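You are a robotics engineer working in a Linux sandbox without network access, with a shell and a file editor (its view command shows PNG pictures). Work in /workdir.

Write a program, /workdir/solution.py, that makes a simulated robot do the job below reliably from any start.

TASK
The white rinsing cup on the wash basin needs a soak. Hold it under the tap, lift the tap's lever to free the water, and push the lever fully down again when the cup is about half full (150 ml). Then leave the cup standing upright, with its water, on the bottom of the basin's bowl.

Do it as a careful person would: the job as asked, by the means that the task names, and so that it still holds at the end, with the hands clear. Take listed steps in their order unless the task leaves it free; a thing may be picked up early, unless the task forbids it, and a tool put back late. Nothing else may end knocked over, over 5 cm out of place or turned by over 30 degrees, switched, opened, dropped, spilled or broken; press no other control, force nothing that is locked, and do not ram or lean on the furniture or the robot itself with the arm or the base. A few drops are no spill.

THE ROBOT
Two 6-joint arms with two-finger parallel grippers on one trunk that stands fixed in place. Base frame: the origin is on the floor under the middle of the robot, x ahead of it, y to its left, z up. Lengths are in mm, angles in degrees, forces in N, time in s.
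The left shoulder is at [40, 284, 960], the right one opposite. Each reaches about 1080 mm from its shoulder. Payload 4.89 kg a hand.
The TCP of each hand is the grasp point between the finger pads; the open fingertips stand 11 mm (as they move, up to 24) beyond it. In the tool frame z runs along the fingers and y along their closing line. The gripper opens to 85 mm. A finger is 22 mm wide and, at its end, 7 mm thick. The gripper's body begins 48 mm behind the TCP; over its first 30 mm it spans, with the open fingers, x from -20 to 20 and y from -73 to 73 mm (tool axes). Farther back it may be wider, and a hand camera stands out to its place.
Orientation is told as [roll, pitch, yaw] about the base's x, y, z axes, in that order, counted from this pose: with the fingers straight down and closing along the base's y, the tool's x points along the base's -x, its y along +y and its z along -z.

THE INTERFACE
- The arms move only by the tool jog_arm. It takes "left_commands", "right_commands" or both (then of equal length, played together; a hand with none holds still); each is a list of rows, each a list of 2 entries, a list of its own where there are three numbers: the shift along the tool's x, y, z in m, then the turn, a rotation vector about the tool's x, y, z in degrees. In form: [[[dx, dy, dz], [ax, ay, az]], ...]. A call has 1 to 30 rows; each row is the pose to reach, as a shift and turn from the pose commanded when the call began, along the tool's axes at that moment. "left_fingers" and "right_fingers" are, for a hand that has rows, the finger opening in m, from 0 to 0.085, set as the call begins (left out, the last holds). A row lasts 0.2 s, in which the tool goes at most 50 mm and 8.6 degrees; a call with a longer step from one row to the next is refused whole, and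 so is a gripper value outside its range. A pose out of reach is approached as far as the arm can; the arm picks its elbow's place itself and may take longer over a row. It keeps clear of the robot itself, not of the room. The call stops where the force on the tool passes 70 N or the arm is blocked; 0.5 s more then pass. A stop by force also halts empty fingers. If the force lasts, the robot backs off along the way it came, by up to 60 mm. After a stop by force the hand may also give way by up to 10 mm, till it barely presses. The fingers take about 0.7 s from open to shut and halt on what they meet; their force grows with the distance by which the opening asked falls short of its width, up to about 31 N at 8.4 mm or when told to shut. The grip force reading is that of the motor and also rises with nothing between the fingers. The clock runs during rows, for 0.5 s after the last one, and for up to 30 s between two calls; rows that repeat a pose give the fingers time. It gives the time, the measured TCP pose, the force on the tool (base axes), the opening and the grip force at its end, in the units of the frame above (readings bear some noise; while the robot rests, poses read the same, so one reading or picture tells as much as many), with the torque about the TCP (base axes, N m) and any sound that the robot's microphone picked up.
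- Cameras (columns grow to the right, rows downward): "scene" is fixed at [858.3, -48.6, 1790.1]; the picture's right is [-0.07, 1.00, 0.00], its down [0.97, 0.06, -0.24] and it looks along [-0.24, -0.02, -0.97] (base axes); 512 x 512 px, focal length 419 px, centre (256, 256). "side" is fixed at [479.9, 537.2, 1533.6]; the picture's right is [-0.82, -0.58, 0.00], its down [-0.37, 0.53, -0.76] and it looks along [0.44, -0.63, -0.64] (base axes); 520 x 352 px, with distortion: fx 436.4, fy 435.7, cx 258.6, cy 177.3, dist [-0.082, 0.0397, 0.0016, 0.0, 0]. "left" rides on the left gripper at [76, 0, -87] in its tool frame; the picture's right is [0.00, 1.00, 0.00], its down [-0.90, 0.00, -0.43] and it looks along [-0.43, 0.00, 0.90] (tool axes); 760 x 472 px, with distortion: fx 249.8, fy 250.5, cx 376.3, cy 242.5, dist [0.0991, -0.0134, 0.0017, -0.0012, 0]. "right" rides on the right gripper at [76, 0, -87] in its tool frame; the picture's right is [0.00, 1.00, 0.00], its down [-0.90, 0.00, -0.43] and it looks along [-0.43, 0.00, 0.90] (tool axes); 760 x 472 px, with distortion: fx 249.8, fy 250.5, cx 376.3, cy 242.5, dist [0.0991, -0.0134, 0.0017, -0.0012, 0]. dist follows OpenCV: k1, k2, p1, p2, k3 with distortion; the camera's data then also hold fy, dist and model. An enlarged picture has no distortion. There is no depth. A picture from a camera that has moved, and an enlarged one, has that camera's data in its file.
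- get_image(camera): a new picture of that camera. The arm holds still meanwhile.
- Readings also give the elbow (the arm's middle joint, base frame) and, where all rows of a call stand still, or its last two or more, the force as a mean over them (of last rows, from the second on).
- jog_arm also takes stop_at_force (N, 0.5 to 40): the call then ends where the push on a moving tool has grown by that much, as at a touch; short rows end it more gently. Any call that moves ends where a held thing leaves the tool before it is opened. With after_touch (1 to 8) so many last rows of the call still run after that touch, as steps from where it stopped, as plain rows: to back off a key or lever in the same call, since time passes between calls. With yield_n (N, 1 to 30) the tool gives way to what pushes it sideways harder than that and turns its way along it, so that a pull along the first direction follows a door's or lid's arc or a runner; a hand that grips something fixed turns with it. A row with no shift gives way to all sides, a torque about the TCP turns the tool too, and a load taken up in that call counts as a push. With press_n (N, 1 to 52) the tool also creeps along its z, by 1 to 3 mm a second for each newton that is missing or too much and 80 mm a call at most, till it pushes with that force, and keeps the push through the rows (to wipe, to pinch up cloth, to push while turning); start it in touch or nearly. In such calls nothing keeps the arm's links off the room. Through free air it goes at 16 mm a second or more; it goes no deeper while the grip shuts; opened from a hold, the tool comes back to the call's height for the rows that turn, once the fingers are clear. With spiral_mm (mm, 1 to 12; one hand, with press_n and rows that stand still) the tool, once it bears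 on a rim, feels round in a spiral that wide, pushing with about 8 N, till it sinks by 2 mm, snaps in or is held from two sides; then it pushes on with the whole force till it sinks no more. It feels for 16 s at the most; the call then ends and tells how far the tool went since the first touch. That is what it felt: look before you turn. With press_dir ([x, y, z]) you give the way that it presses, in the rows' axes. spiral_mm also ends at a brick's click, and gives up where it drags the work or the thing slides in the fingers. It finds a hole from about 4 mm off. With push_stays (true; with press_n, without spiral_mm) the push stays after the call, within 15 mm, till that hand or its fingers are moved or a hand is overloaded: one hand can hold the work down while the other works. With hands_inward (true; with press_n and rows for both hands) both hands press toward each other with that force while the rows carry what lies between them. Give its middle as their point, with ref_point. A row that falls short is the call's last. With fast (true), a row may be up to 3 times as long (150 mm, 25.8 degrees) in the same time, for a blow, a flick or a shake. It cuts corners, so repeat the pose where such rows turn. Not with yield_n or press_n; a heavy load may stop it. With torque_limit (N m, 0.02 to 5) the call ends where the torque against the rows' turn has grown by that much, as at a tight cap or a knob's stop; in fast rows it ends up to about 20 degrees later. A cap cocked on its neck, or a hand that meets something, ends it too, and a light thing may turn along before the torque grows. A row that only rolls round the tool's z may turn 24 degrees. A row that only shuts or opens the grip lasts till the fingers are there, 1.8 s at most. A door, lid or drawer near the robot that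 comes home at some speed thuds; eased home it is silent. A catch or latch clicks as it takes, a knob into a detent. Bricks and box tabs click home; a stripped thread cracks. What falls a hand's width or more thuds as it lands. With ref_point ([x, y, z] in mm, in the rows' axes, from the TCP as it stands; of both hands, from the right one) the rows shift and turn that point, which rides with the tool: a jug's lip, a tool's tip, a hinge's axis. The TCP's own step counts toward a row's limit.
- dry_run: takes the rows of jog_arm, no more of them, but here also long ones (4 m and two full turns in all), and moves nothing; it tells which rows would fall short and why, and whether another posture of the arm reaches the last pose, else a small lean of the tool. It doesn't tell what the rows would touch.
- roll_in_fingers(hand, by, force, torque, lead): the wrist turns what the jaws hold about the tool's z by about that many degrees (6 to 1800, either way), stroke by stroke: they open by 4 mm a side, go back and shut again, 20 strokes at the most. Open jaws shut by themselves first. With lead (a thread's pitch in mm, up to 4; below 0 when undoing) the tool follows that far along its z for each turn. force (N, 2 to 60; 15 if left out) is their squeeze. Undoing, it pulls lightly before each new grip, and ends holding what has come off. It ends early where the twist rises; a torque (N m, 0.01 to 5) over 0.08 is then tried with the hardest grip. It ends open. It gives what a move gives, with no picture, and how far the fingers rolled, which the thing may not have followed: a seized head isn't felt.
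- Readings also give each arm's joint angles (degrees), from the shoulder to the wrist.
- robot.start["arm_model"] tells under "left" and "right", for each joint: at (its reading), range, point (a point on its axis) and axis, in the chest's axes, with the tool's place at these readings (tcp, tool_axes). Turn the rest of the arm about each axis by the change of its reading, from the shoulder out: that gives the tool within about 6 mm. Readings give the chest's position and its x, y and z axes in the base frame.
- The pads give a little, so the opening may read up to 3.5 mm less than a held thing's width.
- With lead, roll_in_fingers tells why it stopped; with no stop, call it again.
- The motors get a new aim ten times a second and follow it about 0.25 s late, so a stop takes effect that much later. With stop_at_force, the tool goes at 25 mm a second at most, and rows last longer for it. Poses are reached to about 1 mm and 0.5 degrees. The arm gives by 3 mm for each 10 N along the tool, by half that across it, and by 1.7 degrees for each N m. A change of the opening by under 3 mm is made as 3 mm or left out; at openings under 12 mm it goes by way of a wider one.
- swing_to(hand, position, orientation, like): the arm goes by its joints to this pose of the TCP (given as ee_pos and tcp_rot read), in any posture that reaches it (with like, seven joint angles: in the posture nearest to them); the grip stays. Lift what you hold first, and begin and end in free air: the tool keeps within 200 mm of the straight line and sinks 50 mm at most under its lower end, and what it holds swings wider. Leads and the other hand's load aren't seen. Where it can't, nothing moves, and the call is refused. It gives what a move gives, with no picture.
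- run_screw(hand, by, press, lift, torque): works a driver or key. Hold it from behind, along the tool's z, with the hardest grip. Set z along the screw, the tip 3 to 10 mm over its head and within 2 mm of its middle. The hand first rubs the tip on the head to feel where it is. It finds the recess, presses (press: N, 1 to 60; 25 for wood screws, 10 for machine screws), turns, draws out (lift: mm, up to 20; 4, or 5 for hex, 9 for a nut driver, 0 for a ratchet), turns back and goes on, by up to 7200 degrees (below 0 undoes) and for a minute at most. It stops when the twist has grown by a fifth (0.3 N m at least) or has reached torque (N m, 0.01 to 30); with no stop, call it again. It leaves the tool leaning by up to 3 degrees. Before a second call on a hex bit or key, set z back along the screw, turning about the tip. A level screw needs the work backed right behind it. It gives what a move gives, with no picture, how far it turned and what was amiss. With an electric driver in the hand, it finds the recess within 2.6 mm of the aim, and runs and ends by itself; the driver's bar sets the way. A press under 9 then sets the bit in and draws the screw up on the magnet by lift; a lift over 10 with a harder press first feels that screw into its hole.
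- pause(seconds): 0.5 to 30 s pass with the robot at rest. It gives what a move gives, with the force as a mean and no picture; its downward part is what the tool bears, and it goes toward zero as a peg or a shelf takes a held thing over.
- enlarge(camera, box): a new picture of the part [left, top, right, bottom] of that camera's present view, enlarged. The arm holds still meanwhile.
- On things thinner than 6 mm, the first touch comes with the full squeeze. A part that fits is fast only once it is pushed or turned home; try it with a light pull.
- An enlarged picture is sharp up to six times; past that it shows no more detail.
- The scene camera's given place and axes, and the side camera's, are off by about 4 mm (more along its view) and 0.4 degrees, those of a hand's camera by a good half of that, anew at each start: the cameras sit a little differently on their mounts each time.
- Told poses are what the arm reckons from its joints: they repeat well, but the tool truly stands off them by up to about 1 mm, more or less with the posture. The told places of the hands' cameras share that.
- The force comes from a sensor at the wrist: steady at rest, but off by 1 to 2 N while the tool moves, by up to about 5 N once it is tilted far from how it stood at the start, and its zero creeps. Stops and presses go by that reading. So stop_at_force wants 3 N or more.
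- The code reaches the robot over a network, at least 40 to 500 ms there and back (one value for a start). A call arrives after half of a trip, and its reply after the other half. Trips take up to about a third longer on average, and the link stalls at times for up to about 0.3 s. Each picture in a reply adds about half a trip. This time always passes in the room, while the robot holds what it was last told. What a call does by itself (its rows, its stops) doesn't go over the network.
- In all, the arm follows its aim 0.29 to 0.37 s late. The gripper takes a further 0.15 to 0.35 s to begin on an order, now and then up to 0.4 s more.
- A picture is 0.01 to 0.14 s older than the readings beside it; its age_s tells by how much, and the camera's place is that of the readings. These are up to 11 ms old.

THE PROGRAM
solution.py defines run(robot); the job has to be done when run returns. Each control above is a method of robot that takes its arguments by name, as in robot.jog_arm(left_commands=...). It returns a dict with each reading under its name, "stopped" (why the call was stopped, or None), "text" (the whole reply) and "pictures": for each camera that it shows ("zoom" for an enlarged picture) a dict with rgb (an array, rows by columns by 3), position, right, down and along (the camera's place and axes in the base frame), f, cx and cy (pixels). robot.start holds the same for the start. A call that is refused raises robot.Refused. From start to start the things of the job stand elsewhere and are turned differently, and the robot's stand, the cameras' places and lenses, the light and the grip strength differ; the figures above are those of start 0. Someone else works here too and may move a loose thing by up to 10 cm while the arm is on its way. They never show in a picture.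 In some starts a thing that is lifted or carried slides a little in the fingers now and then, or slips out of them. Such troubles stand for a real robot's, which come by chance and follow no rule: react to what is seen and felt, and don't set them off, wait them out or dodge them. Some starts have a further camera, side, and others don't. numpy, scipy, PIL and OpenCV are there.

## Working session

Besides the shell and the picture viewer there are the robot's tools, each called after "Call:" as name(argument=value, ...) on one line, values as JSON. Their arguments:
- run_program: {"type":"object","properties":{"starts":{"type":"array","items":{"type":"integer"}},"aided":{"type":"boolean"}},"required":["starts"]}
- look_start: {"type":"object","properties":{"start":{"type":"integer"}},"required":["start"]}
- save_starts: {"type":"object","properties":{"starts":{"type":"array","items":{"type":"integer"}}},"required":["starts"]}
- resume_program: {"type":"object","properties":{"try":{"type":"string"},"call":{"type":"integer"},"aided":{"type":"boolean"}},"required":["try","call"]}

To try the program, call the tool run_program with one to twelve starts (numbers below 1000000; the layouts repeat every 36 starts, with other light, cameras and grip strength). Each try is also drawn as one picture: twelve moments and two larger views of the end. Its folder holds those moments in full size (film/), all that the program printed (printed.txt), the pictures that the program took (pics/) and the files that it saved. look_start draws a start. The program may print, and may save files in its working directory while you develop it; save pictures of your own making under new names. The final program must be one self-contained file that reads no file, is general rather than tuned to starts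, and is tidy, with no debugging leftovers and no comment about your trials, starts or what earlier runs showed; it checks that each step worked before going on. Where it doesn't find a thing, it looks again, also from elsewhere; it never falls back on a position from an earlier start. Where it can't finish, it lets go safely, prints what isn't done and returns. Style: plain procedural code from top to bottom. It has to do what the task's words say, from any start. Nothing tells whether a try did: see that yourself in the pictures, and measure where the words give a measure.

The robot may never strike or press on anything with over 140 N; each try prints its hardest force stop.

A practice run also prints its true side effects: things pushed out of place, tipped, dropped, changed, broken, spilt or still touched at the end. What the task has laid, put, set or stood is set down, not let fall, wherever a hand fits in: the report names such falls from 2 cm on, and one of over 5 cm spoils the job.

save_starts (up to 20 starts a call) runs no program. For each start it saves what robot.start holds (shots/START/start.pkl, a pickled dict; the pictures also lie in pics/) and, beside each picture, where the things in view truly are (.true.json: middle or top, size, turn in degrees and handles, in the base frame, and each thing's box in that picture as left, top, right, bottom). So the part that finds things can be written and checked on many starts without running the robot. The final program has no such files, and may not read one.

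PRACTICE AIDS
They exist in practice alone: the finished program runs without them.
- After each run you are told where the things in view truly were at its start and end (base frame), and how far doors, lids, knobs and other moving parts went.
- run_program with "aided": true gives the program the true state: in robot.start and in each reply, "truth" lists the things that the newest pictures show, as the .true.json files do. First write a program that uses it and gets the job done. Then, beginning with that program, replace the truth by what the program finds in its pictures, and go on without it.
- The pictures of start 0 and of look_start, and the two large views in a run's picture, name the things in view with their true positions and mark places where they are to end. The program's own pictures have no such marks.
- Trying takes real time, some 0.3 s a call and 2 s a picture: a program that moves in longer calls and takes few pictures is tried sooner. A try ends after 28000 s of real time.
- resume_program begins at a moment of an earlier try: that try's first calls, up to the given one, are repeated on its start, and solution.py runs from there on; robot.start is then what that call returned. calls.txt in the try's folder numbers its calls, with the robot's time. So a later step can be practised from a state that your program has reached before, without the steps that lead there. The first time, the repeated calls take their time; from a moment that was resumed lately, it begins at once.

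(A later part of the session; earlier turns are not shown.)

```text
t 52.2 right at [157.7  49.3 943.2] err [-0.52 -1.65  4.97] 0.67 F [-4.5, -6.7, 0.7] w 14.4 (([71.0, 5.0, 807.0], 11.0, 5, [755.0, 860.0]), -0.0, -1.8)
pause t 54.0 L [-1.4, -0.3, -0.8] [0.24, -0.1, 0.06] 8.8 R [-4.5, -6.4, 1.0] ({'centre': [876.0, -42.0, 807.0], 'yaw': 11.0, 'tilt': 5, 'foot_top_z': [755.0, 860.0]}, -0.0, -1.8)
t 55.1 right at [157.8  48.9 942.9] err [-1.34  0.56  0.66] 0.51 F [-5.6, -0.4, -5.2] w 13.2 (([71.0, 5.0, 807.0], 11.0, 5, [754.0, 860.0]), 0.0, -2.2)
fingers right 29.6 0.0 F [-0.6, -0.6, -4.8] T [0.26, -0.4, 0.04] None
t 59.3 right at [135.8  26.9 982.3] err [0.11 0.45 0.09] 0.27 F [-0.1, -1.1, -4.7] w 30.0 (([71.0, 5.0, 807.0], 11.0, 5, [754.0, 859.0]), 0.0, -2.4)
pause t 62.9 L [-1.7, -0.3, -0.6] [0.26, -0.12, 0.08] 8.8 R [-0.5, -0.9, -4.9] ({'centre': [876.0, -42.0, 807.0], 'yaw': 11.0, 'tilt': 5, 'foot_top_z': [754.0, 860.0]}, 0.0, -2.4)
t 66.6 right at [ 33.2 -47.9 968.8] err [ 0.38 -0.01  0.07] 0.19 F [-0.8, -0.4, -2.3] w 85.2 (([71.0, 5.0, 807.0], 11.0, 5, [754.0, 860.0]), 0.0, -2.4)
t 68.8 left at [ 25.   41.9 850.3] err [-0.38  0.19  0.3 ] 0.16 F [-0.8, -0.7, -0.8] w 8.8 (([20.0, 2.0, 804.0], 11.0, 5, [752.0, 857.0]), 0.0, -2.4)
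t 71.4 left at [ 16.2  39.4 795.4] err [ 0.12 -0.46  0.4 ] 0.26 F [-1.2, -1.0, 0.0] w 8.8 (([6.0, 1.0, 749.0], 3.0, 5, [697.0, 802.0]), 0.0, -2.4)
STOPPED stopped in row 11 (left hand): the force on the tool changed
t 74.6 left at [ 16.   39.4 771.5] err [-0.08 -0.46 21.5 ] 0.16 F [-1.6, -1.1, 0.0] w 8.8 (([5.0, 1.0, 725.0], 3.0, 5, [673.0, 778.0]), 0.0, -2.4)
t 75.8 left at [ 16.   39.9 771.4] err [0.  0.5 1.4] 0.14 F [-2.3, -0.3, 3.8] w 8.8 (([5.0, 1.0, 725.0], 3.0, 6, [672.0, 778.0]), 0.0, -2.4)
fingers left 36.4 0.0 F [-1.1, -1.2, 2.1] T [0.32, -0.05, 0.1] None
t 80.8 left at [ 15.8  40.2 821.7] err [-0.2  0.8  0.2] 0.14 F [-1.5, -0.4, 1.1] w 36.4 (([4.0, 1.0, 724.0], 2.0, 7, [671.0, 777.0]), 0.0, -2.4)
t 83.5 left at [ -0.1 117.5 946.1] err [ 0.54  1.53 -0.23] 0.33 F [-0.7, 0.3, 0.2] w 36.4 (([4.0, 1.0, 724.0], 2.0, 7, [671.0, 777.0]), 0.0, -2.4)

start 4: the program ran to its end; ended at 91 s after 65 calls; force stops 0; side effects: none; picture: runs/013_start4/film.png
truly, at the start (base frame, mm): rinsing cup middle [998.0, 167.0, 868.0], turned -86.0 degrees; wash basin top [805.0, 3.0, 677.0], turned -90.0 degrees; hair oil spray spray button middle [437.0, -249.0, 759.0], slid to -0.0 (shut 0.0, open 5.0); foot spray can cap middle [483.0, -277.0, 745.0], turned -70.0 degrees; body spray can cap middle [410.0, -284.0, 713.0], turned 105.0 degrees; sheen spray can cap middle [300.0, -279.0, 735.0], turned 155.0 degrees; face mist bottle spray button middle [545.0, -412.0, 724.0], slid to -0.0 (shut 0.0, open 5.0)
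truly, at the end (base frame, mm): rinsing cup middle [805.0, 4.0, 724.0], turned -117.0 degrees; wash basin top [805.0, 3.0, 677.0], turned -90.0 degrees; basin tap lever middle [984.0, 16.0, 914.0], turned to 0.0 degrees (shut 0.0, open 26.0); basin tap heat collar middle [988.0, 7.0, 889.0], turned to -3.2 degrees (shut -45.0, open 45.0); face wash bottle middle [986.0, -164.0, 920.0], turned -58.0 degrees; face wash bottle pump middle [980.0, -167.0, 1048.0], slid to -0.0 (shut 0.0, open 14.0)
truly, parts that move: hair oil spray spray button slides from 0 (shut) to 5 (open) mm: -0 at the start, -0 to -0 on the way, -0 at the end; face mist bottle spray button slides from 0 (shut) to 5 (open) mm: -0 at the start, -0 to -0 on the way, -0 at the end; basin tap lever turns from 0 (shut) to 26 (open) degrees: -0 at the start, -0 to 5.6 on the way, 0 at the end; basin tap heat collar turns from -45 (shut) to 45 (open) degrees: 0 at the start, -3.2 to 0 on the way, -3.2 at the end; face wash bottle pump slides from 0 (shut) to 14 (open) mm: -0 at the start, -0 to -0 on the way, -0 at the end; basin stop valve turns from 0 (shut) to 90 (open) degrees: 90 at the start, 90 to 90 on the way, 90 at the end
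 7.0, 810.0], 'yaw': -108.0, 'tilt': 2, 'foot_top_z': [760.0, 860.0]}, 5.6, -1.6)
pause t 50.8 L [-1.2, 0.4, -1.7] [0.05, -0.11, 0.08] 9.1 R [0.4, 2.4, -0.7] ({'centre': [872.0, 7.0, 810.0], 'yaw': -108.0, 'tilt': 2, 'foot_top_z': [760.0, 860.0]}, 5.6, -1.6)
pause t 52.9 L [-1.3, 0.8, -1.7] [0.04, -0.12, 0.06] 9.1 R [0.1, 1.9, -0.6] ({'centre': [872.0, 7.0, 810.0], 'yaw': -108.0, 'tilt': 2, 'foot_top_z': [760.0, 860.0]}, 5.6, -1.6)
t 54.8 right at [156.9  49.2 943.2] err [-1.32 -1.75  4.97] 0.88 F [-5.1, -4.1, 6.6] w 14.0 (([67.0, 5.0, 810.0], -108.0, 2, [760.0, 860.0]), -0.0, -2.8)
pause t 57.0 L [-1.4, 0.7, -2.1] [0.04, -0.14, 0.08] 9.1 R [-4.9, -4.6, 6.6] ({'centre': [872.0, 8.0, 810.0], 'yaw': -108.0, 'tilt': 2, 'foot_top_z': [760.0, 860.0]}, -0.0, -2.9)
t 58.3 right at [157.1  48.7 943.1] err [-2.04  0.36  0.86] 0.58 F [-3.8, 0.6, 2.5] w 13.3 (([67.0, 4.0, 810.0], -108.0, 2, [760.0, 860.0]), 0.0, -3.1)
fingers right 29.7 0.1 F [0.1, -0.8, 0.5] T [0.05, 0.08, 0.05] None
t 63.0 right at [135.6  26.5 982.2] err [-0.09  0.05 -0.01] 0.11 F [-0.1, -1.1, -0.1] w 29.7 (([67.0, 4.0, 809.0], -108.0, 2, [759.0, 860.0]), 0.0, -3.2)
pause t 66.9 L [-1.2, 0.4, -2.3] [0.07, -0.12, 0.09] 9.1 R [0.2, -1.2, 0.3] ({'centre': [872.0, 7.0, 810.0], 'yaw': -108.0, 'tilt': 2, 'foot_top_z': [759.0, 860.0]}, 0.0, -3.2)
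t 71.3 right at [ 33.1 -48.2 968.9] err [ 0.28 -0.31  0.17] 0.14 F [1.0, -0.4, 0.3] w 85.0 (([67.0, 4.0, 810.0], -108.0, 2, [759.0, 860.0]), 0.0, -3.2)
t 73.6 left at [ 25.8  41.7 850. ] err [ 0.42 -0.01  0.  ] 0.17 F [-0.3, 0.3, -1.8] w 9.1 (([16.0, 1.0, 807.0], -108.0, 2, [757.0, 857.0]), 0.0, -3.2)
t 76.7 left at [ 16.7  39.9 794.9] err [ 0.62  0.04 -0.1 ] 0.26 F [-0.8, 0.8, -1.7] w 9.1 (([1.0, 1.0, 752.0], -116.0, 2, [702.0, 802.0]), 0.0, -3.2)
STOPPED stopped in row 12 (left hand): the force on the tool changed
t 80.9 left at [ 16.2  39.8 766.9] err [ 0.12 -0.06 16.9 ] 0.23 F [-0.9, 0.6, -0.8] w 9.1 (([1.0, 1.0, 724.0], -116.0, 2, [674.0, 774.0]), 0.0, -3.2)
t 82.2 left at [ 16.3  40.1 766.9] err [0.1 0.3 1.5] 0.14 F [-1.3, 1.3, 2.7] w 9.1 (([1.0, 1.0, 724.0], -116.0, 2, [674.0, 775.0]), 0.0, -3.2)
fingers left 36.4 0.1 F [-1.1, 0.9, 1.4] T [0.0, -0.03, 0.06] None
t 87.2 left at [ 15.8  40.1 817.2] err [-0.4  0.3  0.3] 0.00 F [-0.5, 1.1, 0.5] w 36.4 (([0.0, 1.0, 724.0], -117.0, 2, [674.0, 774.0]), 0.0, -3.2)
t 90.5 left at [ -1.2 116.9 946.8] err [-0.56  0.93  0.47] 0.24 F [-0.8, 0.0, -0.1] w 36.4 (([0.0, 1.0, 724.0], -117.0, 2, [674.0, 774.0]), 0.0, -3.2)

start 5: the program ran to its end; ended at 82 s after 63 calls; force stops 0; side effects: none; picture: runs/013_start5/film.png
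truly, at the start (base frame, mm): rinsing cup middle [958.0, 164.0, 867.0], turned 85.0 degrees; wash basin top [805.0, 3.0, 677.0], turned -90.0 degrees; face wash bottle pump middle [980.0, -167.0, 1048.0], slid to -0.0 (shut 0.0, open 14.0); foot spray can cap middle [483.0, -277.0, 745.0], turned -70.0 degrees; hair oil spray spray button middle [437.0, -249.0, 759.0], slid to -0.0 (shut 0.0, open 5.0); face mist bottle spray button middle [545.0, -412.0, 724.0], slid to -0.0 (shut 0.0, open 5.0); face wash bottle middle [986.0, -164.0, 920.0], turned -58.0 degrees
truly, at the end (base frame, mm): rinsing cup middle [812.0, 1.0, 725.0], turned 59.0 degrees; wash basin top [805.0, 3.0, 677.0], turned -90.0 degrees; basin tap lever middle [984.0, 16.0, 914.0], turned to 0.0 degrees (shut 0.0, open 26.0); basin tap heat collar middle [988.0, 7.0, 889.0], turned to -2.0 degrees (shut -45.0, open 45.0); face wash bottle middle [986.0, -164.0, 920.0], turned -58.0 degrees; face wash bottle pump middle [980.0, -167.0, 1048.0], slid to -0.0 (shut 0.0, open 14.0)
truly, parts that move: face wash bottle pump slides from 0 (shut) to 14 (open) mm: -0 at the start, -0 to -0 on the way, -0 at the end; hair oil spray spray button slides from 0 (shut) to 5 (open) mm: -0 at the start, -0 to -0 on the way, -0 at the end; face mist bottle spray button slides from 0 (shut) to 5 (open) mm: -0 at the start, -0 to -0 on the way, -0 at the end; basin tap lever turns from 0 (shut) to 26 (open) degrees: -0 at the start, -0 to 5.6 on the way, 0 at the end; basin tap heat collar turns from -45 (shut) to 45 (open) degrees: 0 at the start, -2 to 0 on the way, -2 at the end; basin stop valve turns from 0 (shut) to 90 (open) degrees: 90 at the start, 90 to 90 on the way, 90 at the end
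2, -5.5] ({'centre': [878.0, 6.0, 807.0], 'yaw': 68.0, 'tilt': 7, 'foot_top_z': [753.0, 862.0]}, 5.5, -0.9)
pause t 43.8 L [-1.4, -1.4, 1.4] [0.43, -0.02, 0.15] 8.8 R [-2.3, 0.3, -6.0] ({'centre': [878.0, 7.0, 807.0], 'yaw': 68.0, 'tilt': 8, 'foot_top_z': [753.0, 862.0]}, 5.6, -0.9)
pause t 45.7 L [-1.3, -1.4, 0.9] [0.42, -0.03, 0.14] 8.8 R [-2.4, 0.3, -5.3] ({'centre': [878.0, 7.0, 807.0], 'yaw': 68.0, 'tilt': 8, 'foot_top_z': [753.0, 862.0]}, 5.6, -0.9)
t 48.2 right at [158.4  48.9 943.4] err [ 0.18 -2.05  5.17] 0.71 F [-2.4, -4.3, 3.3] w 14.4 (([73.0, 4.0, 807.0], 68.0, 8, [753.0, 862.0]), -0.0, -1.4)
pause t 50.2 L [-1.3, -1.4, 0.9] [0.44, -0.02, 0.15] 8.8 R [-2.6, -4.6, 3.0] ({'centre': [878.0, 7.0, 807.0], 'yaw': 68.0, 'tilt': 8, 'foot_top_z': [752.0, 862.0]}, -0.0, -1.4)
t 51.4 right at [158.7  48.5 943.1] err [-0.44  0.16  0.86] 0.35 F [-3.6, -1.0, -2.3] w 13.6 (([73.0, 4.0, 807.0], 68.0, 8, [752.0, 862.0]), -0.0, -1.6)
fingers right 29.6 0.0 F [1.1, -0.6, -1.4] T [0.14, 0.03, 0.14] None
t 56.3 right at [135.9  26.8 982.5] err [0.21 0.35 0.29] 0.24 F [0.8, -0.3, -2.3] w 30.0 (([73.0, 4.0, 807.0], 68.0, 8, [752.0, 862.0]), 0.0, -2.0)
pause t 60.0 L [-1.0, -1.4, 1.0] [0.45, 0.03, 0.13] 8.8 R [0.7, -0.7, -2.2] ({'centre': [878.0, 7.0, 807.0], 'yaw': 68.0, 'tilt': 8, 'foot_top_z': [752.0, 862.0]}, 0.0, -2.0)
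t 64.0 right at [ 33.4 -47.4 969.2] err [0.58 0.49 0.47] 0.21 F [0.7, -0.1, -0.9] w 85.2 (([73.0, 4.0, 807.0], 68.0, 8, [752.0, 862.0]), 0.0, -2.0)
t 66.2 left at [ 25.4  41.8 850. ] err [0.02 0.09 0.  ] 0.33 F [-0.9, -1.2, 1.1] w 8.8 (([22.0, 1.0, 804.0], 68.0, 8, [749.0, 859.0]), 0.0, -2.0)
t 69.1 left at [ 16.4  39.2 795.6] err [ 0.32 -0.66  0.6 ] 0.20 F [-1.0, 0.1, 1.3] w 8.8 (([8.0, -1.0, 750.0], 60.0, 8, [695.0, 805.0]), 0.0, -2.0)
STOPPED stopped in row 11 (left hand): the force on the tool changed
t 72.7 left at [ 16.3  40.1 771.7] err [ 0.22  0.24 21.7 ] 0.20 F [-0.6, -0.4, 1.5] w 8.8 (([8.0, 0.0, 726.0], 60.0, 8, [671.0, 781.0]), 0.0, -2.0)
t 73.9 left at [ 16.2  40.2 771.6] err [-0.1  0.1  1.4] 0.22 F [-1.4, -0.1, 4.8] w 8.8 (([8.0, 0.0, 726.0], 60.0, 8, [671.0, 781.0]), 0.0, -2.0)
fingers left 36.0 0.0 F [-0.9, -0.2, 3.5] T [0.3, 0.07, 0.07] None
t 78.2 left at [ 16.1  39.8 821.9] err [-0.2 -0.3  0.2] 0.27 F [-1.0, 0.7, 2.8] w 36.0 (([7.0, -2.0, 725.0], 59.0, 9, [668.0, 782.0]), 0.0, -2.0)
t 81.3 left at [  0.  115.8 946.7] err [ 0.64 -0.17  0.37] 0.19 F [-0.9, 0.0, 1.0] w 36.0 (([7.0, -2.0, 725.0], 59.0, 9, [668.0, 782.0]), 0.0, -2.0)

start 6: the program ran to its end; ended at 110 s after 67 calls; force stops 0; side effects: none; picture: runs/013_start6/film.png
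truly, at the start (base frame, mm): rinsing cup middle [977.0, 74.0, 868.0], turned -74.0 degrees; wash basin top [805.0, -97.0, 677.0], turned -90.0 degrees; hair oil spray spray button middle [438.0, -349.0, 759.0], slid to -0.0 (shut 0.0, open 5.0); foot spray can cap middle [483.0, -377.0, 745.0], turned -70.0 degrees; body spray can cap middle [410.0, -384.0, 713.0], turned 105.0 degrees; sheen spray can cap middle [301.0, -379.0, 735.0], turned 155.0 degrees; talc spray can cap middle [461.0, -459.0, 696.0], turned -90.0 degrees; face mist bottle spray button middle [545.0, -512.0, 724.0], slid to -0.0 (shut 0.0, open 5.0); toothbrush middle [545.0, -401.0, 664.0], turned 165.0 degrees; toothbrush middle [514.0, -414.0, 664.0], turned -123.0 degrees
truly, at the end (base frame, mm): rinsing cup middle [807.0, -95.0, 724.0], turned -104.0 degrees; wash basin top [805.0, -97.0, 677.0], turned -90.0 degrees; basin tap lever middle [984.0, -84.0, 914.0], turned to 0.1 degrees (shut 0.0, open 26.0); basin tap heat collar middle [988.0, -93.0, 889.0], turned to -2.8 degrees (shut -45.0, open 45.0); face wash bottle middle [986.0, -264.0, 920.0], turned -58.0 degrees; face wash bottle pump middle [980.0, -267.0, 1048.0], slid to -0.0 (shut 0.0, open 14.0)
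truly, parts that move: hair oil spray spray button slides from 0 (shut) to 5 (open) mm: -0 at the start, -0 to -0 on the way, -0 at the end; face mist bottle spray button slides from 0 (shut) to 5 (open) mm: -0 at the start, -0 to -0 on the way, -0 at the end; basin tap lever turns from 0 (shut) to 26 (open) degrees: -0 at the start, -0 to 4.6 on the way, 0.1 at the end; basin tap heat collar turns from -45 (shut) to 45 (open) degrees: 0 at the start, -3 to 0 on the way, -2.8 at the end; face wash bottle pump slides from 0 (shut) to 14 (open) mm: -0 at the start, -0 to -0 on the way, -0 at the end; basin stop valve turns from 0 (shut) to 90 (open) degrees: 90 at the start, 90 to 90 on the way, 90 at the end
92.0, 807.0], 'yaw': -94.0, 'tilt': 4, 'foot_top_z': [756.0, 858.0]}, 4.6, -1.8)
pause t 62.6 L [-1.6, 0.8, -1.4] [0.08, -0.17, 0.11] 9.0 R [-5.0, 2.4, 0.2] ({'centre': [875.0, -92.0, 807.0], 'yaw': -94.0, 'tilt': 4, 'foot_top_z': [756.0, 858.0]}, 4.6, -1.8)
pause t 65.1 L [-1.4, 1.0, -1.8] [0.05, -0.15, 0.08] 9.0 R [-4.4, 2.5, 0.1] ({'centre': [875.0, -92.0, 807.0], 'yaw': -94.0, 'tilt': 4, 'foot_top_z': [755.0, 858.0]}, 4.6, -1.8)
t 67.7 right at [157.3  49.2 942.6] err [-0.92 -1.75  4.37] 0.83 F [-6.5, -3.3, 7.7] w 14.0 (([70.0, 5.0, 807.0], -94.0, 5, [755.0, 858.0]), -0.0, -2.8)
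pause t 70.4 L [-1.3, 1.4, -1.8] [0.03, -0.15, 0.06] 9.0 R [-6.9, -3.6, 7.3] ({'centre': [875.0, -92.0, 807.0], 'yaw': -94.0, 'tilt': 5, 'foot_top_z': [756.0, 858.0]}, -0.0, -3.0)
t 71.9 right at [157.8  48.8 942.4] err [-1.34  0.46  0.16] 0.63 F [-7.7, 0.5, 0.7] w 13.3 (([70.0, 5.0, 807.0], -94.0, 5, [755.0, 858.0]), 0.0, -2.8)
fingers right 29.6 0.1 F [-1.1, -0.2, 1.2] T [-0.02, -0.04, 0.09] None
t 77.4 right at [135.6  26.6 981.9] err [-0.09  0.15 -0.31] 0.19 F [-1.6, 0.2, 1.4] w 29.6 (([70.0, 5.0, 806.0], -94.0, 5, [755.0, 858.0]), 0.1, -2.8)
pause t 81.4 L [-1.5, 1.4, -2.2] [0.01, -0.18, 0.07] 9.0 R [-1.6, 0.3, 0.9] ({'centre': [875.0, -92.0, 806.0], 'yaw': -94.0, 'tilt': 5, 'foot_top_z': [755.0, 858.0]}, 0.1, -2.8)
t 86.6 right at [ 33.1 -47.8 968.4] err [ 0.28  0.09 -0.33] 0.33 F [-0.8, 0.0, 1.1] w 85.0 (([70.0, 5.0, 806.0], -94.0, 5, [755.0, 858.0]), 0.1, -2.8)
t 89.2 left at [ 25.4  41.5 850. ] err [ 0.02 -0.21  0.  ] 0.17 F [-0.1, 0.5, -1.6] w 9.0 (([19.0, 2.0, 804.0], -94.0, 5, [752.0, 855.0]), 0.1, -2.8)
t 93.2 left at [ 16.5  40.1 795.1] err [0.42 0.24 0.1 ] 0.16 F [-2.4, 1.3, -1.5] w 9.0 (([5.0, 1.0, 749.0], -101.0, 5, [698.0, 800.0]), 0.1, -2.8)
STOPPED stopped in row 11 (left hand): the force on the tool changed
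t 97.9 left at [ 16.4  40.1 771.5] err [ 0.32  0.24 21.5 ] 0.07 F [-2.3, 0.9, -1.0] w 9.0 (([5.0, 1.0, 725.0], -101.0, 5, [674.0, 777.0]), 0.1, -2.8)
t 99.6 left at [ 16.5  40.3 771.5] err [0.1 0.2 1.5] 0.14 F [-2.6, 1.8, 2.6] w 9.0 (([5.0, 2.0, 725.0], -101.0, 5, [674.0, 777.0]), 0.1, -2.8)
fingers left 36.3 0.0 F [-1.7, 1.5, 0.9] T [-0.06, -0.18, 0.11] None
t 105.3 left at [ 16.   40.2 821.5] err [-0.4  0.1  0. ] 0.10 F [-1.4, 0.4, 0.4] w 36.3 (([2.0, 2.0, 724.0], -104.0, 6, [671.0, 777.0]), 0.1, -2.8)
t 109.5 left at [ -0.5 115.6 946.6] err [ 0.14 -0.37  0.27] 0.19 F [-0.4, 0.1, -0.1] w 36.3 (([2.0, 2.0, 724.0], -104.0, 6, [671.0, 777.0]), 0.1, -2.8)

start 7: the program ran to its end; ended at 104 s after 63 calls; force stops 0; side effects: none; picture: runs/013_start7/film.png
truly, at the start (base frame, mm): rinsing cup middle [999.0, 52.0, 868.0], turned -156.0 degrees; wash basin top [805.0, -47.0, 677.0], turned -90.0 degrees; face wash bottle pump middle [980.0, -217.0, 1048.0], slid to -0.0 (shut 0.0, open 14.0); foot spray can cap middle [483.0, -327.0, 745.0], turned -70.0 degrees; hair oil spray spray button middle [437.0, -299.0, 759.0], slid to -0.0 (shut 0.0, open 5.0); face wash bottle middle [986.0, -214.0, 920.0], turned -58.0 degrees; face mist bottle spray button middle [545.0, -462.0, 724.0], slid to -0.0 (shut 0.0, open 5.0)
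truly, at the end (base frame, mm): rinsing cup middle [807.0, -48.0, 724.0], turned 171.0 degrees; wash basin top [805.0, -47.0, 677.0], turned -90.0 degrees; basin tap lever middle [984.0, -34.0, 914.0], turned to -0.0 degrees (shut 0.0, open 26.0); basin tap heat collar middle [988.0, -43.0, 889.0], turned to -2.4 degrees (shut -45.0, open 45.0); face wash bottle middle [986.0, -214.0, 920.0], turned -58.0 degrees; face wash bottle pump middle [980.0, -217.0, 1048.0], slid to -0.0 (shut 0.0, open 14.0)
truly, parts that move: face wash bottle pump slides from 0 (shut) to 14 (open) mm: -0 at the start, -0 to -0 on the way, -0 at the end; hair oil spray spray button slides from 0 (shut) to 5 (open) mm: -0 at the start, -0 to -0 on the way, -0 at the end; face mist bottle spray button slides from 0 (shut) to 5 (open) mm: -0 at the start, -0 to -0 on the way, -0 at the end; basin tap lever turns from 0 (shut) to 26 (open) degrees: -0 at the start, -0 to 5.2 on the way, -0 at the end; basin tap heat collar turns from -45 (shut) to 45 (open) degrees: 0 at the start, -2.4 to 0 on the way, -2.4 at the end
0, -43.0, 810.0], 'yaw': -177.0, 'tilt': 5, 'foot_top_z': [757.0, 863.0]}, 5.2, -1.3)
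pause t 55.6 L [0.6, 1.2, 1.0] [0.08, 0.22, -0.13] 8.8 R [-4.4, 3.3, -2.2] ({'centre': [875.0, -43.0, 810.0], 'yaw': -177.0, 'tilt': 5, 'foot_top_z': [757.0, 863.0]}, 5.2, -1.3)
pause t 58.1 L [0.5, 1.1, 0.7] [0.1, 0.2, -0.12] 8.8 R [-4.4, 3.4, -2.2] ({'centre': [875.0, -43.0, 810.0], 'yaw': -177.0, 'tilt': 5, 'foot_top_z': [757.0, 863.0]}, 5.2, -1.2)
t 61.2 right at [157.5  49.  943. ] err [-0.72 -1.95  4.77] 1.03 F [-4.8, -3.3, 5.7] w 13.9 (([70.0, 4.0, 810.0], -177.0, 5, [757.0, 863.0]), -0.0, -2.2)
pause t 63.8 L [0.5, 0.9, 0.3] [0.13, 0.2, -0.1] 8.8 R [-5.0, -3.3, 5.5] ({'centre': [875.0, -43.0, 810.0], 'yaw': -177.0, 'tilt': 5, 'foot_top_z': [757.0, 863.0]}, -0.0, -2.2)
t 66.0 right at [157.7  48.5 942.7] err [-1.44  0.16  0.46] 0.73 F [-6.0, 1.9, 0.3] w 13.3 (([70.0, 4.0, 810.0], -177.0, 5, [757.0, 863.0]), -0.0, -2.4)
fingers right 29.6 0.0 F [-0.2, 2.3, -1.0] T [-0.2, -0.06, -0.16] None
t 71.4 right at [135.9  26.2 982.2] err [ 0.21 -0.25 -0.01] 0.39 F [0.0, 2.5, -1.4] w 29.6 (([70.0, 4.0, 810.0], -177.0, 5, [757.0, 863.0]), -0.0, -2.4)
pause t 75.3 L [0.6, 1.1, 0.4] [0.1, 0.21, -0.13] 8.8 R [-0.1, 2.2, -1.6] ({'centre': [875.0, -43.0, 810.0], 'yaw': -177.0, 'tilt': 5, 'foot_top_z': [757.0, 863.0]}, -0.0, -2.4)
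t 80.3 right at [ 32.6 -47.6 968.2] err [-0.22  0.29 -0.53] 0.37 F [0.3, 1.7, -0.7] w 85.3 (([70.0, 4.0, 810.0], -177.0, 5, [757.0, 863.0]), -0.0, -2.4)
t 82.9 left at [ 25.3  41.8 850.5] err [-0.08  0.09  0.5 ] 0.09 F [1.4, 1.2, 0.9] w 8.8 (([18.0, 1.0, 808.0], -177.0, 5, [754.0, 861.0]), -0.0, -2.4)
t 86.7 left at [ 15.8  40.2 795.2] err [-0.28  0.34  0.2 ] 0.27 F [1.7, 1.0, 0.1] w 8.8 (([3.0, 1.0, 752.0], 175.0, 5, [699.0, 805.0]), -0.0, -2.4)
STOPPED stopped in row 12 (left hand): the force on the tool changed
t 91.3 left at [ 16.3  39.4 768.1] err [ 0.22 -0.46 18.1 ] 0.27 F [1.2, 0.5, 0.9] w 8.8 (([4.0, 0.0, 725.0], 175.0, 5, [672.0, 778.0]), -0.0, -2.4)
t 92.9 left at [ 16.4  39.7 768.1] err [0.1 0.3 1.5] 0.14 F [0.6, 1.1, 4.0] w 8.8 (([4.0, 0.0, 725.0], 175.0, 5, [672.0, 778.0]), -0.0, -2.4)
fingers left 36.0 0.0 F [1.2, 0.5, 2.8] T [0.1, 0.25, -0.13] None
t 98.6 left at [ 15.9  40.2 817.9] err [-0.4  0.8 -0.2] 0.10 F [1.1, 1.0, 1.7] w 36.0 (([2.0, -1.0, 724.0], 171.0, 5, [672.0, 775.0]), -0.0, -2.4)
t 102.7 left at [ -2.2 116.9 946.5] err [-1.56  0.93  0.17] 0.36 F [0.3, 0.0, 0.3] w 36.0 (([2.0, -1.0, 724.0], 171.0, 5, [672.0, 775.0]), -0.0, -2.4)

start 8: the program ran to its end; ended at 104 s after 63 calls; force stops 0; side effects: none; picture: runs/013_start8/film.png
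truly, at the start (base frame, mm): rinsing cup middle [1000.0, 75.0, 868.0], turned 8.0 degrees; wash basin top [805.0, -47.0, 677.0], turned -90.0 degrees; hair oil spray spray button middle [437.0, -299.0, 759.0], slid to -0.0 (shut 0.0, open 5.0); foot spray can cap middle [483.0, -327.0, 745.0], turned -70.0 degrees; body spray can cap middle [410.0, -334.0, 713.0], turned 105.0 degrees
truly, at the end (base frame, mm): rinsing cup middle [806.0, -45.0, 724.0], turned -23.0 degrees; wash basin top [805.0, -47.0, 677.0], turned -90.0 degrees; basin tap lever middle [984.0, -34.0, 914.0], turned to 0.0 degrees (shut 0.0, open 26.0); basin tap heat collar middle [988.0, -43.0, 889.0], turned to -2.8 degrees (shut -45.0, open 45.0); face wash bottle middle [986.0, -214.0, 920.0], turned -58.0 degrees; face wash bottle pump middle [980.0, -217.0, 1048.0], slid to -0.0 (shut 0.0, open 14.0)
truly, parts that move: hair oil spray spray button slides from 0 (shut) to 5 (open) mm: -0 at the start, -0 to -0 on the way, -0 at the end; basin tap lever turns from 0 (shut) to 26 (open) degrees: -0 at the start, -0 to 5.3 on the way, 0 at the end; basin tap heat collar turns from -45 (shut) to 45 (open) degrees: 0 at the start, -2.8 to 0 on the way, -2.8 at the end; face wash bottle pump slides from 0 (shut) to 14 (open) mm: -0 at the start, -0 to -0 on the way, -0 at the end
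yaw': -14.0, 'tilt': 2, 'foot_top_z': [760.0, 859.0]}, 5.3, -1.3)
pause t 56.3 L [-0.9, 1.0, -2.4] [-0.08, -0.13, -0.01] 9.2 R [-6.9, 0.2, -2.2] ({'centre': [873.0, -42.0, 809.0], 'yaw': -14.0, 'tilt': 2, 'foot_top_z': [759.0, 859.0]}, 5.3, -1.3)
pause t 58.8 L [-0.7, 1.2, -2.7] [-0.09, -0.11, -0.02] 9.2 R [-8.7, -0.9, -1.5] ({'centre': [873.0, -42.0, 809.0], 'yaw': -14.0, 'tilt': 2, 'foot_top_z': [759.0, 859.0]}, 5.3, -1.3)
t 61.4 right at [157.2  49.2 943. ] err [-1.02 -1.75  4.77] 1.25 F [-8.8, -6.9, 5.8] w 14.1 (([68.0, 5.0, 809.0], -14.0, 2, [759.0, 859.0]), -0.0, -2.4)
pause t 64.1 L [-0.6, 1.4, -2.8] [-0.1, -0.08, -0.05] 9.2 R [-9.0, -6.9, 5.8] ({'centre': [873.0, -42.0, 809.0], 'yaw': -14.0, 'tilt': 2, 'foot_top_z': [759.0, 859.0]}, -0.0, -2.4)
t 65.7 right at [157.2  48.8 942.8] err [-1.94  0.46  0.56] 0.62 F [-10.0, -1.2, -0.1] w 13.2 (([68.0, 5.0, 809.0], -14.0, 2, [759.0, 859.0]), 0.0, -2.8)
fingers right 29.7 0.1 F [-3.4, -1.4, -0.8] T [0.19, -0.43, -0.04] None
t 71.3 right at [135.7  26.7 982. ] err [ 0.01  0.25 -0.21] 0.15 F [-3.0, -0.9, -1.3] w 29.7 (([68.0, 5.0, 809.0], -14.0, 2, [759.0, 859.0]), 0.0, -2.8)
pause t 75.2 L [-1.1, 1.3, -2.6] [-0.08, -0.13, -0.01] 9.2 R [-3.1, -1.3, -1.5] ({'centre': [873.0, -42.0, 809.0], 'yaw': -14.0, 'tilt': 2, 'foot_top_z': [759.0, 859.0]}, 0.0, -2.8)
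t 80.3 right at [ 32.8 -47.7 968.9] err [-0.02  0.19  0.17] 0.13 F [-1.8, -0.1, -0.5] w 85.1 (([68.0, 5.0, 809.0], -14.0, 2, [759.0, 859.0]), 0.0, -2.8)
t 82.9 left at [ 25.4  41.8 850. ] err [0.02 0.09 0.  ] 0.16 F [-0.4, 1.2, -2.7] w 9.2 (([17.0, 3.0, 806.0], -14.0, 2, [756.0, 856.0]), 0.0, -2.8)
t 86.8 left at [ 16.1  40.1 795.3] err [0.02 0.24 0.3 ] 0.25 F [-0.7, 0.8, -2.4] w 9.2 (([2.0, 2.0, 751.0], -22.0, 3, [701.0, 801.0]), 0.0, -2.8)
STOPPED stopped in row 12 (left hand): the force on the tool changed
t 91.5 left at [ 16.3  39.4 768.5] err [ 0.22 -0.46 18.5 ] 0.32 F [-0.9, 0.8, -1.9] w 9.2 (([2.0, 2.0, 725.0], -22.0, 3, [675.0, 775.0]), 0.0, -2.8)
t 93.0 left at [ 16.   39.8 768.3] err [-0.3  0.4  1.3] 0.14 F [-2.4, 1.4, 0.6] w 9.2 (([2.0, 2.0, 724.0], -22.0, 3, [674.0, 774.0]), 0.0, -2.8)
fingers left 35.6 0.1 F [-0.8, 1.0, -0.2] T [-0.14, -0.09, 0.02] None
t 99.1 left at [ 15.8  39.9 818.6] err [-0.5  0.5  0.1] 0.14 F [-1.1, 1.1, -0.4] w 35.6 (([1.0, 2.0, 724.0], -23.0, 3, [673.0, 775.0]), 0.0, -2.8)
t 103.2 left at [ -1.  115.7 946.2] err [-0.36 -0.27 -0.13] 0.40 F [0.5, 0.5, -0.4] w 35.6 (([1.0, 2.0, 724.0], -23.0, 3, [673.0, 775.0]), 0.0, -2.8)

start 9: the program ran to its end; ended at 82 s after 71 calls; force stops 0; side effects: none; picture: runs/013_start9/film.png
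truly, at the start (base frame, mm): rinsing cup middle [995.0, 77.0, 868.0], turned 96.0 degrees; wash basin top [805.0, -97.0, 677.0], turned -90.0 degrees; foot spray can cap middle [483.0, -377.0, 745.0], turned -70.0 degrees; hair oil spray spray button middle [437.0, -349.0, 759.0], slid to -0.0 (shut 0.0, open 5.0); face wash bottle pump middle [980.0, -267.0, 1048.0], slid to -0.0 (shut 0.0, open 14.0); face wash bottle middle [986.0, -264.0, 920.0], turned -58.0 degrees; face mist bottle spray button middle [545.0, -512.0, 724.0], slid to -0.0 (shut 0.0, open 5.0); body spray can cap middle [410.0, -384.0, 713.0], turned 105.0 degrees; toothbrush middle [545.0, -402.0, 664.0], turned 165.0 degrees; toothbrush middle [565.0, -426.0, 664.0], turned 94.0 degrees; talc spray can cap middle [461.0, -459.0, 696.0], turned -90.0 degrees; toothbrush middle [514.0, -414.0, 664.0], turned -123.0 degrees; toothbrush middle [548.0, -454.0, 664.0], turned 22.0 degrees; toothbrush middle [516.0, -446.0, 664.0], turned -50.0 degrees
truly, at the end (base frame, mm): rinsing cup middle [805.0, -96.0, 724.0], turned 66.0 degrees; wash basin top [805.0, -97.0, 677.0], turned -90.0 degrees; basin tap lever middle [984.0, -84.0, 914.0], turned to 0.0 degrees (shut 0.0, open 26.0); basin tap heat collar middle [988.0, -93.0, 889.0], turned to -2.4 degrees (shut -45.0, open 45.0); face wash bottle middle [986.0, -264.0, 920.0], turned -58.0 degrees; face wash bottle pump middle [980.0, -267.0, 1048.0], slid to -0.0 (shut 0.0, open 14.0)
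truly, parts that move: hair oil spray spray button slides from 0 (shut) to 5 (open) mm: -0 at the start, -0 to -0 on the way, -0 at the end; face wash bottle pump slides from 0 (shut) to 14 (open) mm: -0 at the start, -0 to -0 on the way, -0 at the end; face mist bottle spray button slides from 0 (shut) to 5 (open) mm: -0 at the start, -0 to -0 on the way, -0 at the end; basin tap lever turns from 0 (shut) to 26 (open) degrees: -0 at the start, -0 to 4.9 on the way, 0 at the end; basin tap heat collar turns from -45 (shut) to 45 (open) degrees: 0 at the start, -2.4 to 0 on the way, -2.4 at the end; basin stop valve turns from 0 (shut) to 90 (open) degrees: 90 at the start, 90 to 90 on the way, 90 at the end
.1] ({'centre': [871.0, -94.0, 810.0], 'yaw': 74.0, 'tilt': 2, 'foot_top_z': [760.0, 860.0]}, 4.9, -0.9)
pause t 48.0 L [0.8, 1.2, -2.1] [-0.04, 0.08, -0.07] 9.2 R [-6.3, -0.2, -2.9] ({'centre': [871.0, -94.0, 810.0], 'yaw': 74.0, 'tilt': 2, 'foot_top_z': [760.0, 860.0]}, 4.9, -0.9)
pause t 49.6 L [0.7, 1.4, -2.1] [-0.04, 0.08, -0.07] 9.2 R [-6.1, -0.2, -2.5] ({'centre': [871.0, -94.0, 810.0], 'yaw': 74.0, 'tilt': 2, 'foot_top_z': [760.0, 859.0]}, 4.9, -0.9)
t 51.2 right at [157.7  48.9 943.1] err [-0.52 -2.05  4.87] 0.86 F [-4.4, -4.3, 4.4] w 14.3 (([66.0, 3.0, 810.0], 74.0, 2, [760.0, 860.0]), -0.0, -1.7)
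pause t 53.0 L [0.9, 1.4, -2.5] [-0.06, 0.08, -0.08] 9.2 R [-5.1, -4.5, 4.2] ({'centre': [871.0, -94.0, 810.0], 'yaw': 74.0, 'tilt': 2, 'foot_top_z': [760.0, 860.0]}, -0.0, -1.8)
t 54.1 right at [157.6  48.4 942.9] err [-1.54  0.06  0.66] 0.74 F [-7.6, 0.0, -1.1] w 13.2 (([66.0, 3.0, 810.0], 74.0, 2, [760.0, 859.0]), -0.0, -2.3)
fingers right 29.7 0.0 F [-1.1, -1.0, -2.2] T [0.18, -0.3, 0.02] None
t 58.2 right at [135.9  26.1 982.4] err [ 0.21 -0.35  0.19] 0.19 F [-1.7, -0.3, -1.9] w 29.7 (([67.0, 3.0, 810.0], 74.0, 2, [760.0, 860.0]), 0.0, -2.4)
pause t 61.8 L [1.1, 1.3, -2.0] [-0.02, 0.13, -0.09] 9.2 R [-1.9, -0.3, -1.7] ({'centre': [872.0, -94.0, 810.0], 'yaw': 74.0, 'tilt': 2, 'foot_top_z': [760.0, 860.0]}, 0.0, -2.4)
t 65.4 right at [ 33.1 -47.9 968.6] err [ 0.28 -0.01 -0.13] 0.23 F [-0.7, -0.1, -1.4] w 85.1 (([67.0, 3.0, 810.0], 74.0, 2, [760.0, 859.0]), 0.0, -2.4)
t 67.5 left at [ 25.8  41.8 850.4] err [0.42 0.09 0.4 ] 0.22 F [1.7, 1.8, -1.8] w 9.2 (([15.0, 0.0, 807.0], 74.0, 2, [758.0, 857.0]), 0.0, -2.4)
t 70.0 left at [ 16.9  40.2 795.6] err [0.82 0.34 0.6 ] 0.09 F [0.9, 2.0, -1.4] w 9.2 (([1.0, 0.0, 753.0], 66.0, 2, [703.0, 802.0]), 0.0, -2.4)
STOPPED stopped in row 12 (left hand): the force on the tool changed
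t 73.3 left at [ 15.8  39.7 766.8] err [-0.28 -0.16 16.8 ] 0.17 F [0.9, 1.1, -1.3] w 9.2 (([0.0, 0.0, 724.0], 66.0, 2, [674.0, 774.0]), 0.0, -2.4)
t 74.5 left at [ 15.8  39.9 766.7] err [0.  0.2 1.4] 0.28 F [0.8, 2.2, 2.1] w 9.2 (([0.0, 0.0, 724.0], 66.0, 2, [674.0, 774.0]), 0.0, -2.4)
fingers left 35.6 0.0 F [1.3, 1.4, 0.4] T [-0.11, 0.19, -0.1] None
t 78.9 left at [ 15.9  40.2 817.5] err [0.1 0.5 0.7] 0.10 F [1.3, 1.0, -0.3] w 35.6 (([0.0, 1.0, 724.0], 66.0, 3, [673.0, 775.0]), 0.0, -2.4)
t 81.5 left at [ -1.2 116.4 946.5] err [-0.56  0.43  0.17] 0.30 F [0.4, 0.6, 0.7] w 35.6 (([0.0, 1.0, 724.0], 66.0, 3, [673.0, 775.0]), 0.0, -2.4)

start 10: the program ran to its end; ended at 98 s after 71 calls; force stops 0; side effects: none; picture: runs/013_start10/film.png
truly, at the start (base frame, mm): rinsing cup middle [992.0, 61.0, 868.0], turned -110.0 degrees; wash basin top [805.0, -47.0, 677.0], turned -90.0 degrees; face wash bottle pump middle [980.0, -217.0, 1048.0], slid to -0.0 (shut 0.0, open 14.0); foot spray can cap middle [483.0, -327.0, 745.0], turned -70.0 degrees; face wash bottle middle [986.0, -214.0, 920.0], turned -58.0 degrees; hair oil spray spray button middle [437.0, -299.0, 759.0], slid to -0.0 (shut 0.0, open 5.0); face mist bottle spray button middle [545.0, -462.0, 724.0], slid to -0.0 (shut 0.0, open 5.0); toothbrush middle [565.0, -376.0, 664.0], turned 94.0 degrees; toothbrush middle [545.0, -352.0, 664.0], turned 165.0 degrees; toothbrush middle [548.0, -404.0, 664.0], turned 22.0 degrees; talc spray can cap middle [461.0, -409.0, 696.0], turned -90.0 degrees
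truly, at the end (base frame, mm): rinsing cup middle [805.0, -47.0, 724.0], turned -141.0 degrees; wash basin top [805.0, -47.0, 677.0], turned -90.0 degrees; basin tap lever middle [984.0, -34.0, 914.0], turned to 0.0 degrees (shut 0.0, open 26.0); basin tap heat collar middle [988.0, -43.0, 889.0], turned to -3.1 degrees (shut -45.0, open 45.0); face wash bottle middle [986.0, -214.0, 920.0], turned -58.0 degrees; face wash bottle pump middle [980.0, -217.0, 1048.0], slid to -0.0 (shut 0.0, open 14.0)
truly, parts that move: face wash bottle pump slides from 0 (shut) to 14 (open) mm: -0 at the start, -0 to -0 on the way, -0 at the end; hair oil spray spray button slides from 0 (shut) to 5 (open) mm: -0 at the start, -0 to -0 on the way, -0 at the end; face mist bottle spray button slides from 0 (shut) to 5 (open) mm: -0 at the start, -0 to -0 on the way, -0 at the end; basin tap lever turns from 0 (shut) to 26 (open) degrees: -0 at the start, -0 to 4.7 on the way, 0 at the end; basin tap heat collar turns from -45 (shut) to 45 (open) degrees: 0 at the start, -3.2 to 0 on the way, -3.1 at the end
.0], 'yaw': -132.0, 'tilt': 2, 'foot_top_z': [760.0, 861.0]}, 4.6, -1.1)
pause t 57.4 L [0.1, -0.8, -2.7] [0.15, -0.05, 0.01] 9.2 R [-3.0, 0.0, -0.7] ({'centre': [871.0, -43.0, 810.0], 'yaw': -132.0, 'tilt': 2, 'foot_top_z': [760.0, 861.0]}, 4.7, -1.1)
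pause t 59.6 L [-0.1, -0.7, -2.6] [0.15, -0.07, 0.01] 9.2 R [-1.1, 1.2, -2.2] ({'centre': [871.0, -43.0, 810.0], 'yaw': -132.0, 'tilt': 2, 'foot_top_z': [760.0, 861.0]}, 4.7, -1.1)
t 61.5 right at [156.4  48.4 942.9] err [-1.82 -2.55  4.67] 1.55 F [-5.8, -7.5, 5.4] w 13.6 (([66.0, 4.0, 811.0], -132.0, 2, [760.0, 861.0]), -0.0, -3.1)
pause t 63.8 L [0.5, -1.2, -2.9] [0.2, -0.01, 0.0] 9.2 R [-6.1, -7.2, 5.5] ({'centre': [871.0, -43.0, 811.0], 'yaw': -132.0, 'tilt': 2, 'foot_top_z': [760.0, 861.0]}, -0.0, -3.2)
t 65.1 right at [156.7  48.  942.9] err [-2.44 -0.34  0.66] 0.69 F [-6.6, -1.2, 0.9] w 13.2 (([66.0, 4.0, 810.0], -132.0, 2, [760.0, 861.0]), 0.0, -3.2)
fingers right 30.4 0.0 F [1.8, 0.0, 0.1] T [0.0, 0.2, 0.07] None
t 69.7 right at [135.6  26.9 981.8] err [-0.09  0.45 -0.41] 0.11 F [2.0, -0.2, -0.1] w 30.4 (([66.0, 4.0, 810.0], -132.0, 2, [760.0, 860.0]), 0.0, -3.1)
pause t 73.5 L [0.4, -0.5, -2.4] [0.16, 0.0, -0.03] 9.2 R [1.6, -0.3, 0.1] ({'centre': [871.0, -43.0, 810.0], 'yaw': -132.0, 'tilt': 2, 'foot_top_z': [760.0, 860.0]}, 0.0, -3.1)
t 77.9 right at [ 32.  -47.8 968.9] err [-0.82  0.09  0.17] 0.22 F [0.5, 0.6, -0.5] w 85.1 (([66.0, 4.0, 810.0], -132.0, 2, [760.0, 860.0]), 0.0, -3.1)
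t 80.2 left at [ 25.6  41.7 850.1] err [ 0.22 -0.01  0.1 ] 0.23 F [-0.6, -0.6, -2.4] w 9.2 (([15.0, 1.0, 808.0], -132.0, 2, [758.0, 858.0]), 0.0, -3.1)
t 83.4 left at [ 16.2  39.6 794.6] err [ 0.12 -0.26 -0.4 ] 0.26 F [0.2, -0.8, -3.1] w 9.2 (([1.0, 1.0, 753.0], -140.0, 3, [702.0, 804.0]), 0.0, -3.1)
STOPPED stopped in row 13 (left hand): the force on the tool changed
t 87.6 left at [ 16.3  39.4 766.3] err [ 0.22 -0.46 16.3 ] 0.26 F [0.4, -0.3, -2.3] w 9.2 (([0.0, 1.0, 724.0], -140.0, 3, [674.0, 775.0]), 0.0, -3.1)
t 88.9 left at [ 16.   40.3 766. ] err [-0.3  0.9  1.2] 0.22 F [-0.7, 0.2, 1.3] w 9.2 (([0.0, 1.0, 724.0], -140.0, 3, [673.0, 775.0]), 0.0, -3.1)
fingers left 35.6 0.0 F [-0.5, -0.1, 0.0] T [0.0, -0.1, 0.01] None
t 93.9 left at [ 16.2  39.5 816.2] err [-0.1  0.1 -0.1] 0.14 F [0.4, 0.1, -1.2] w 35.6 (([0.0, 0.0, 724.0], -141.0, 1, [675.0, 773.0]), 0.0, -3.1)
t 97.4 left at [ -2.  116.1 947. ] err [-1.36  0.13  0.67] 0.17 F [0.2, -0.1, -0.1] w 35.6 (([0.0, 0.0, 724.0], -141.0, 1, [675.0, 773.0]), 0.0, -3.1)

start 12: the program ran to its end; ended at 88 s after 63 calls; force stops 0; side effects: none; picture: runs/013_start12/film.png
truly, at the start (base frame, mm): rinsing cup middle [975.0, 81.0, 868.0], turned -168.0 degrees; wash basin top [805.0, -47.0, 677.0], turned -90.0 degrees; face wash bottle pump middle [980.0, -217.0, 1048.0], slid to -0.0 (shut 0.0, open 14.0); hair oil spray spray button middle [437.0, -299.0, 759.0], slid to -0.0 (shut 0.0, open 5.0); foot spray can cap middle [483.0, -327.0, 745.0], turned -70.0 degrees
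truly, at the end (base frame, mm): rinsing cup middle [806.0, -47.0, 724.0], turned 162.0 degrees; wash basin top [805.0, -47.0, 677.0], turned -90.0 degrees; basin tap lever middle [984.0, -34.0, 914.0], turned to 0.0 degrees (shut 0.0, open 26.0); basin tap heat collar middle [988.0, -43.0, 889.0], turned to -2.9 degrees (shut -45.0, open 45.0); face wash bottle middle [986.0, -214.0, 920.0], turned -58.0 degrees; face wash bottle pump middle [980.0, -217.0, 1048.0], slid to -0.0 (shut 0.0, open 14.0)
truly, parts that move: face wash bottle pump slides from 0 (shut) to 14 (open) mm: -0 at the start, -0 to -0 on the way, -0 at the end; hair oil spray spray button slides from 0 (shut) to 5 (open) mm: -0 at the start, -0 to -0 on the way, -0 at the end; basin tap lever turns from 0 (shut) to 26 (open) degrees: -0 at the start, -0 to 5.9 on the way, 0 at the end; basin tap heat collar turns from -45 (shut) to 45 (open) degrees: 0 at the start, -2.9 to 0 on the way, -2.9 at the end; basin stop valve turns from 0 (shut) to 90 (open) degrees: 90 at the start, 90 to 90 on the way, 90 at the end
 [871.0, -42.0, 810.0], 'yaw': 170.0, 'tilt': 2, 'foot_top_z': [760.0, 859.0]}, 5.8, -1.5)
pause t 48.5 L [0.5, 0.6, -1.9] [-0.04, 0.06, -0.07] 9.3 R [-1.6, 1.8, -2.5] ({'centre': [871.0, -42.0, 809.0], 'yaw': 170.0, 'tilt': 2, 'foot_top_z': [760.0, 859.0]}, 5.9, -1.5)
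pause t 50.5 L [0.4, 0.5, -2.4] [-0.01, 0.02, -0.06] 9.3 R [-0.3, 2.2, -2.2] ({'centre': [871.0, -42.0, 809.0], 'yaw': 170.0, 'tilt': 2, 'foot_top_z': [760.0, 859.0]}, 5.9, -1.6)
t 52.5 right at [156.6  50.1 943.8] err [-1.62 -0.85  5.57] 0.98 F [-2.5, -3.1, 5.6] w 13.9 (([66.0, 5.0, 809.0], 170.0, 2, [760.0, 859.0]), -0.0, -2.5)
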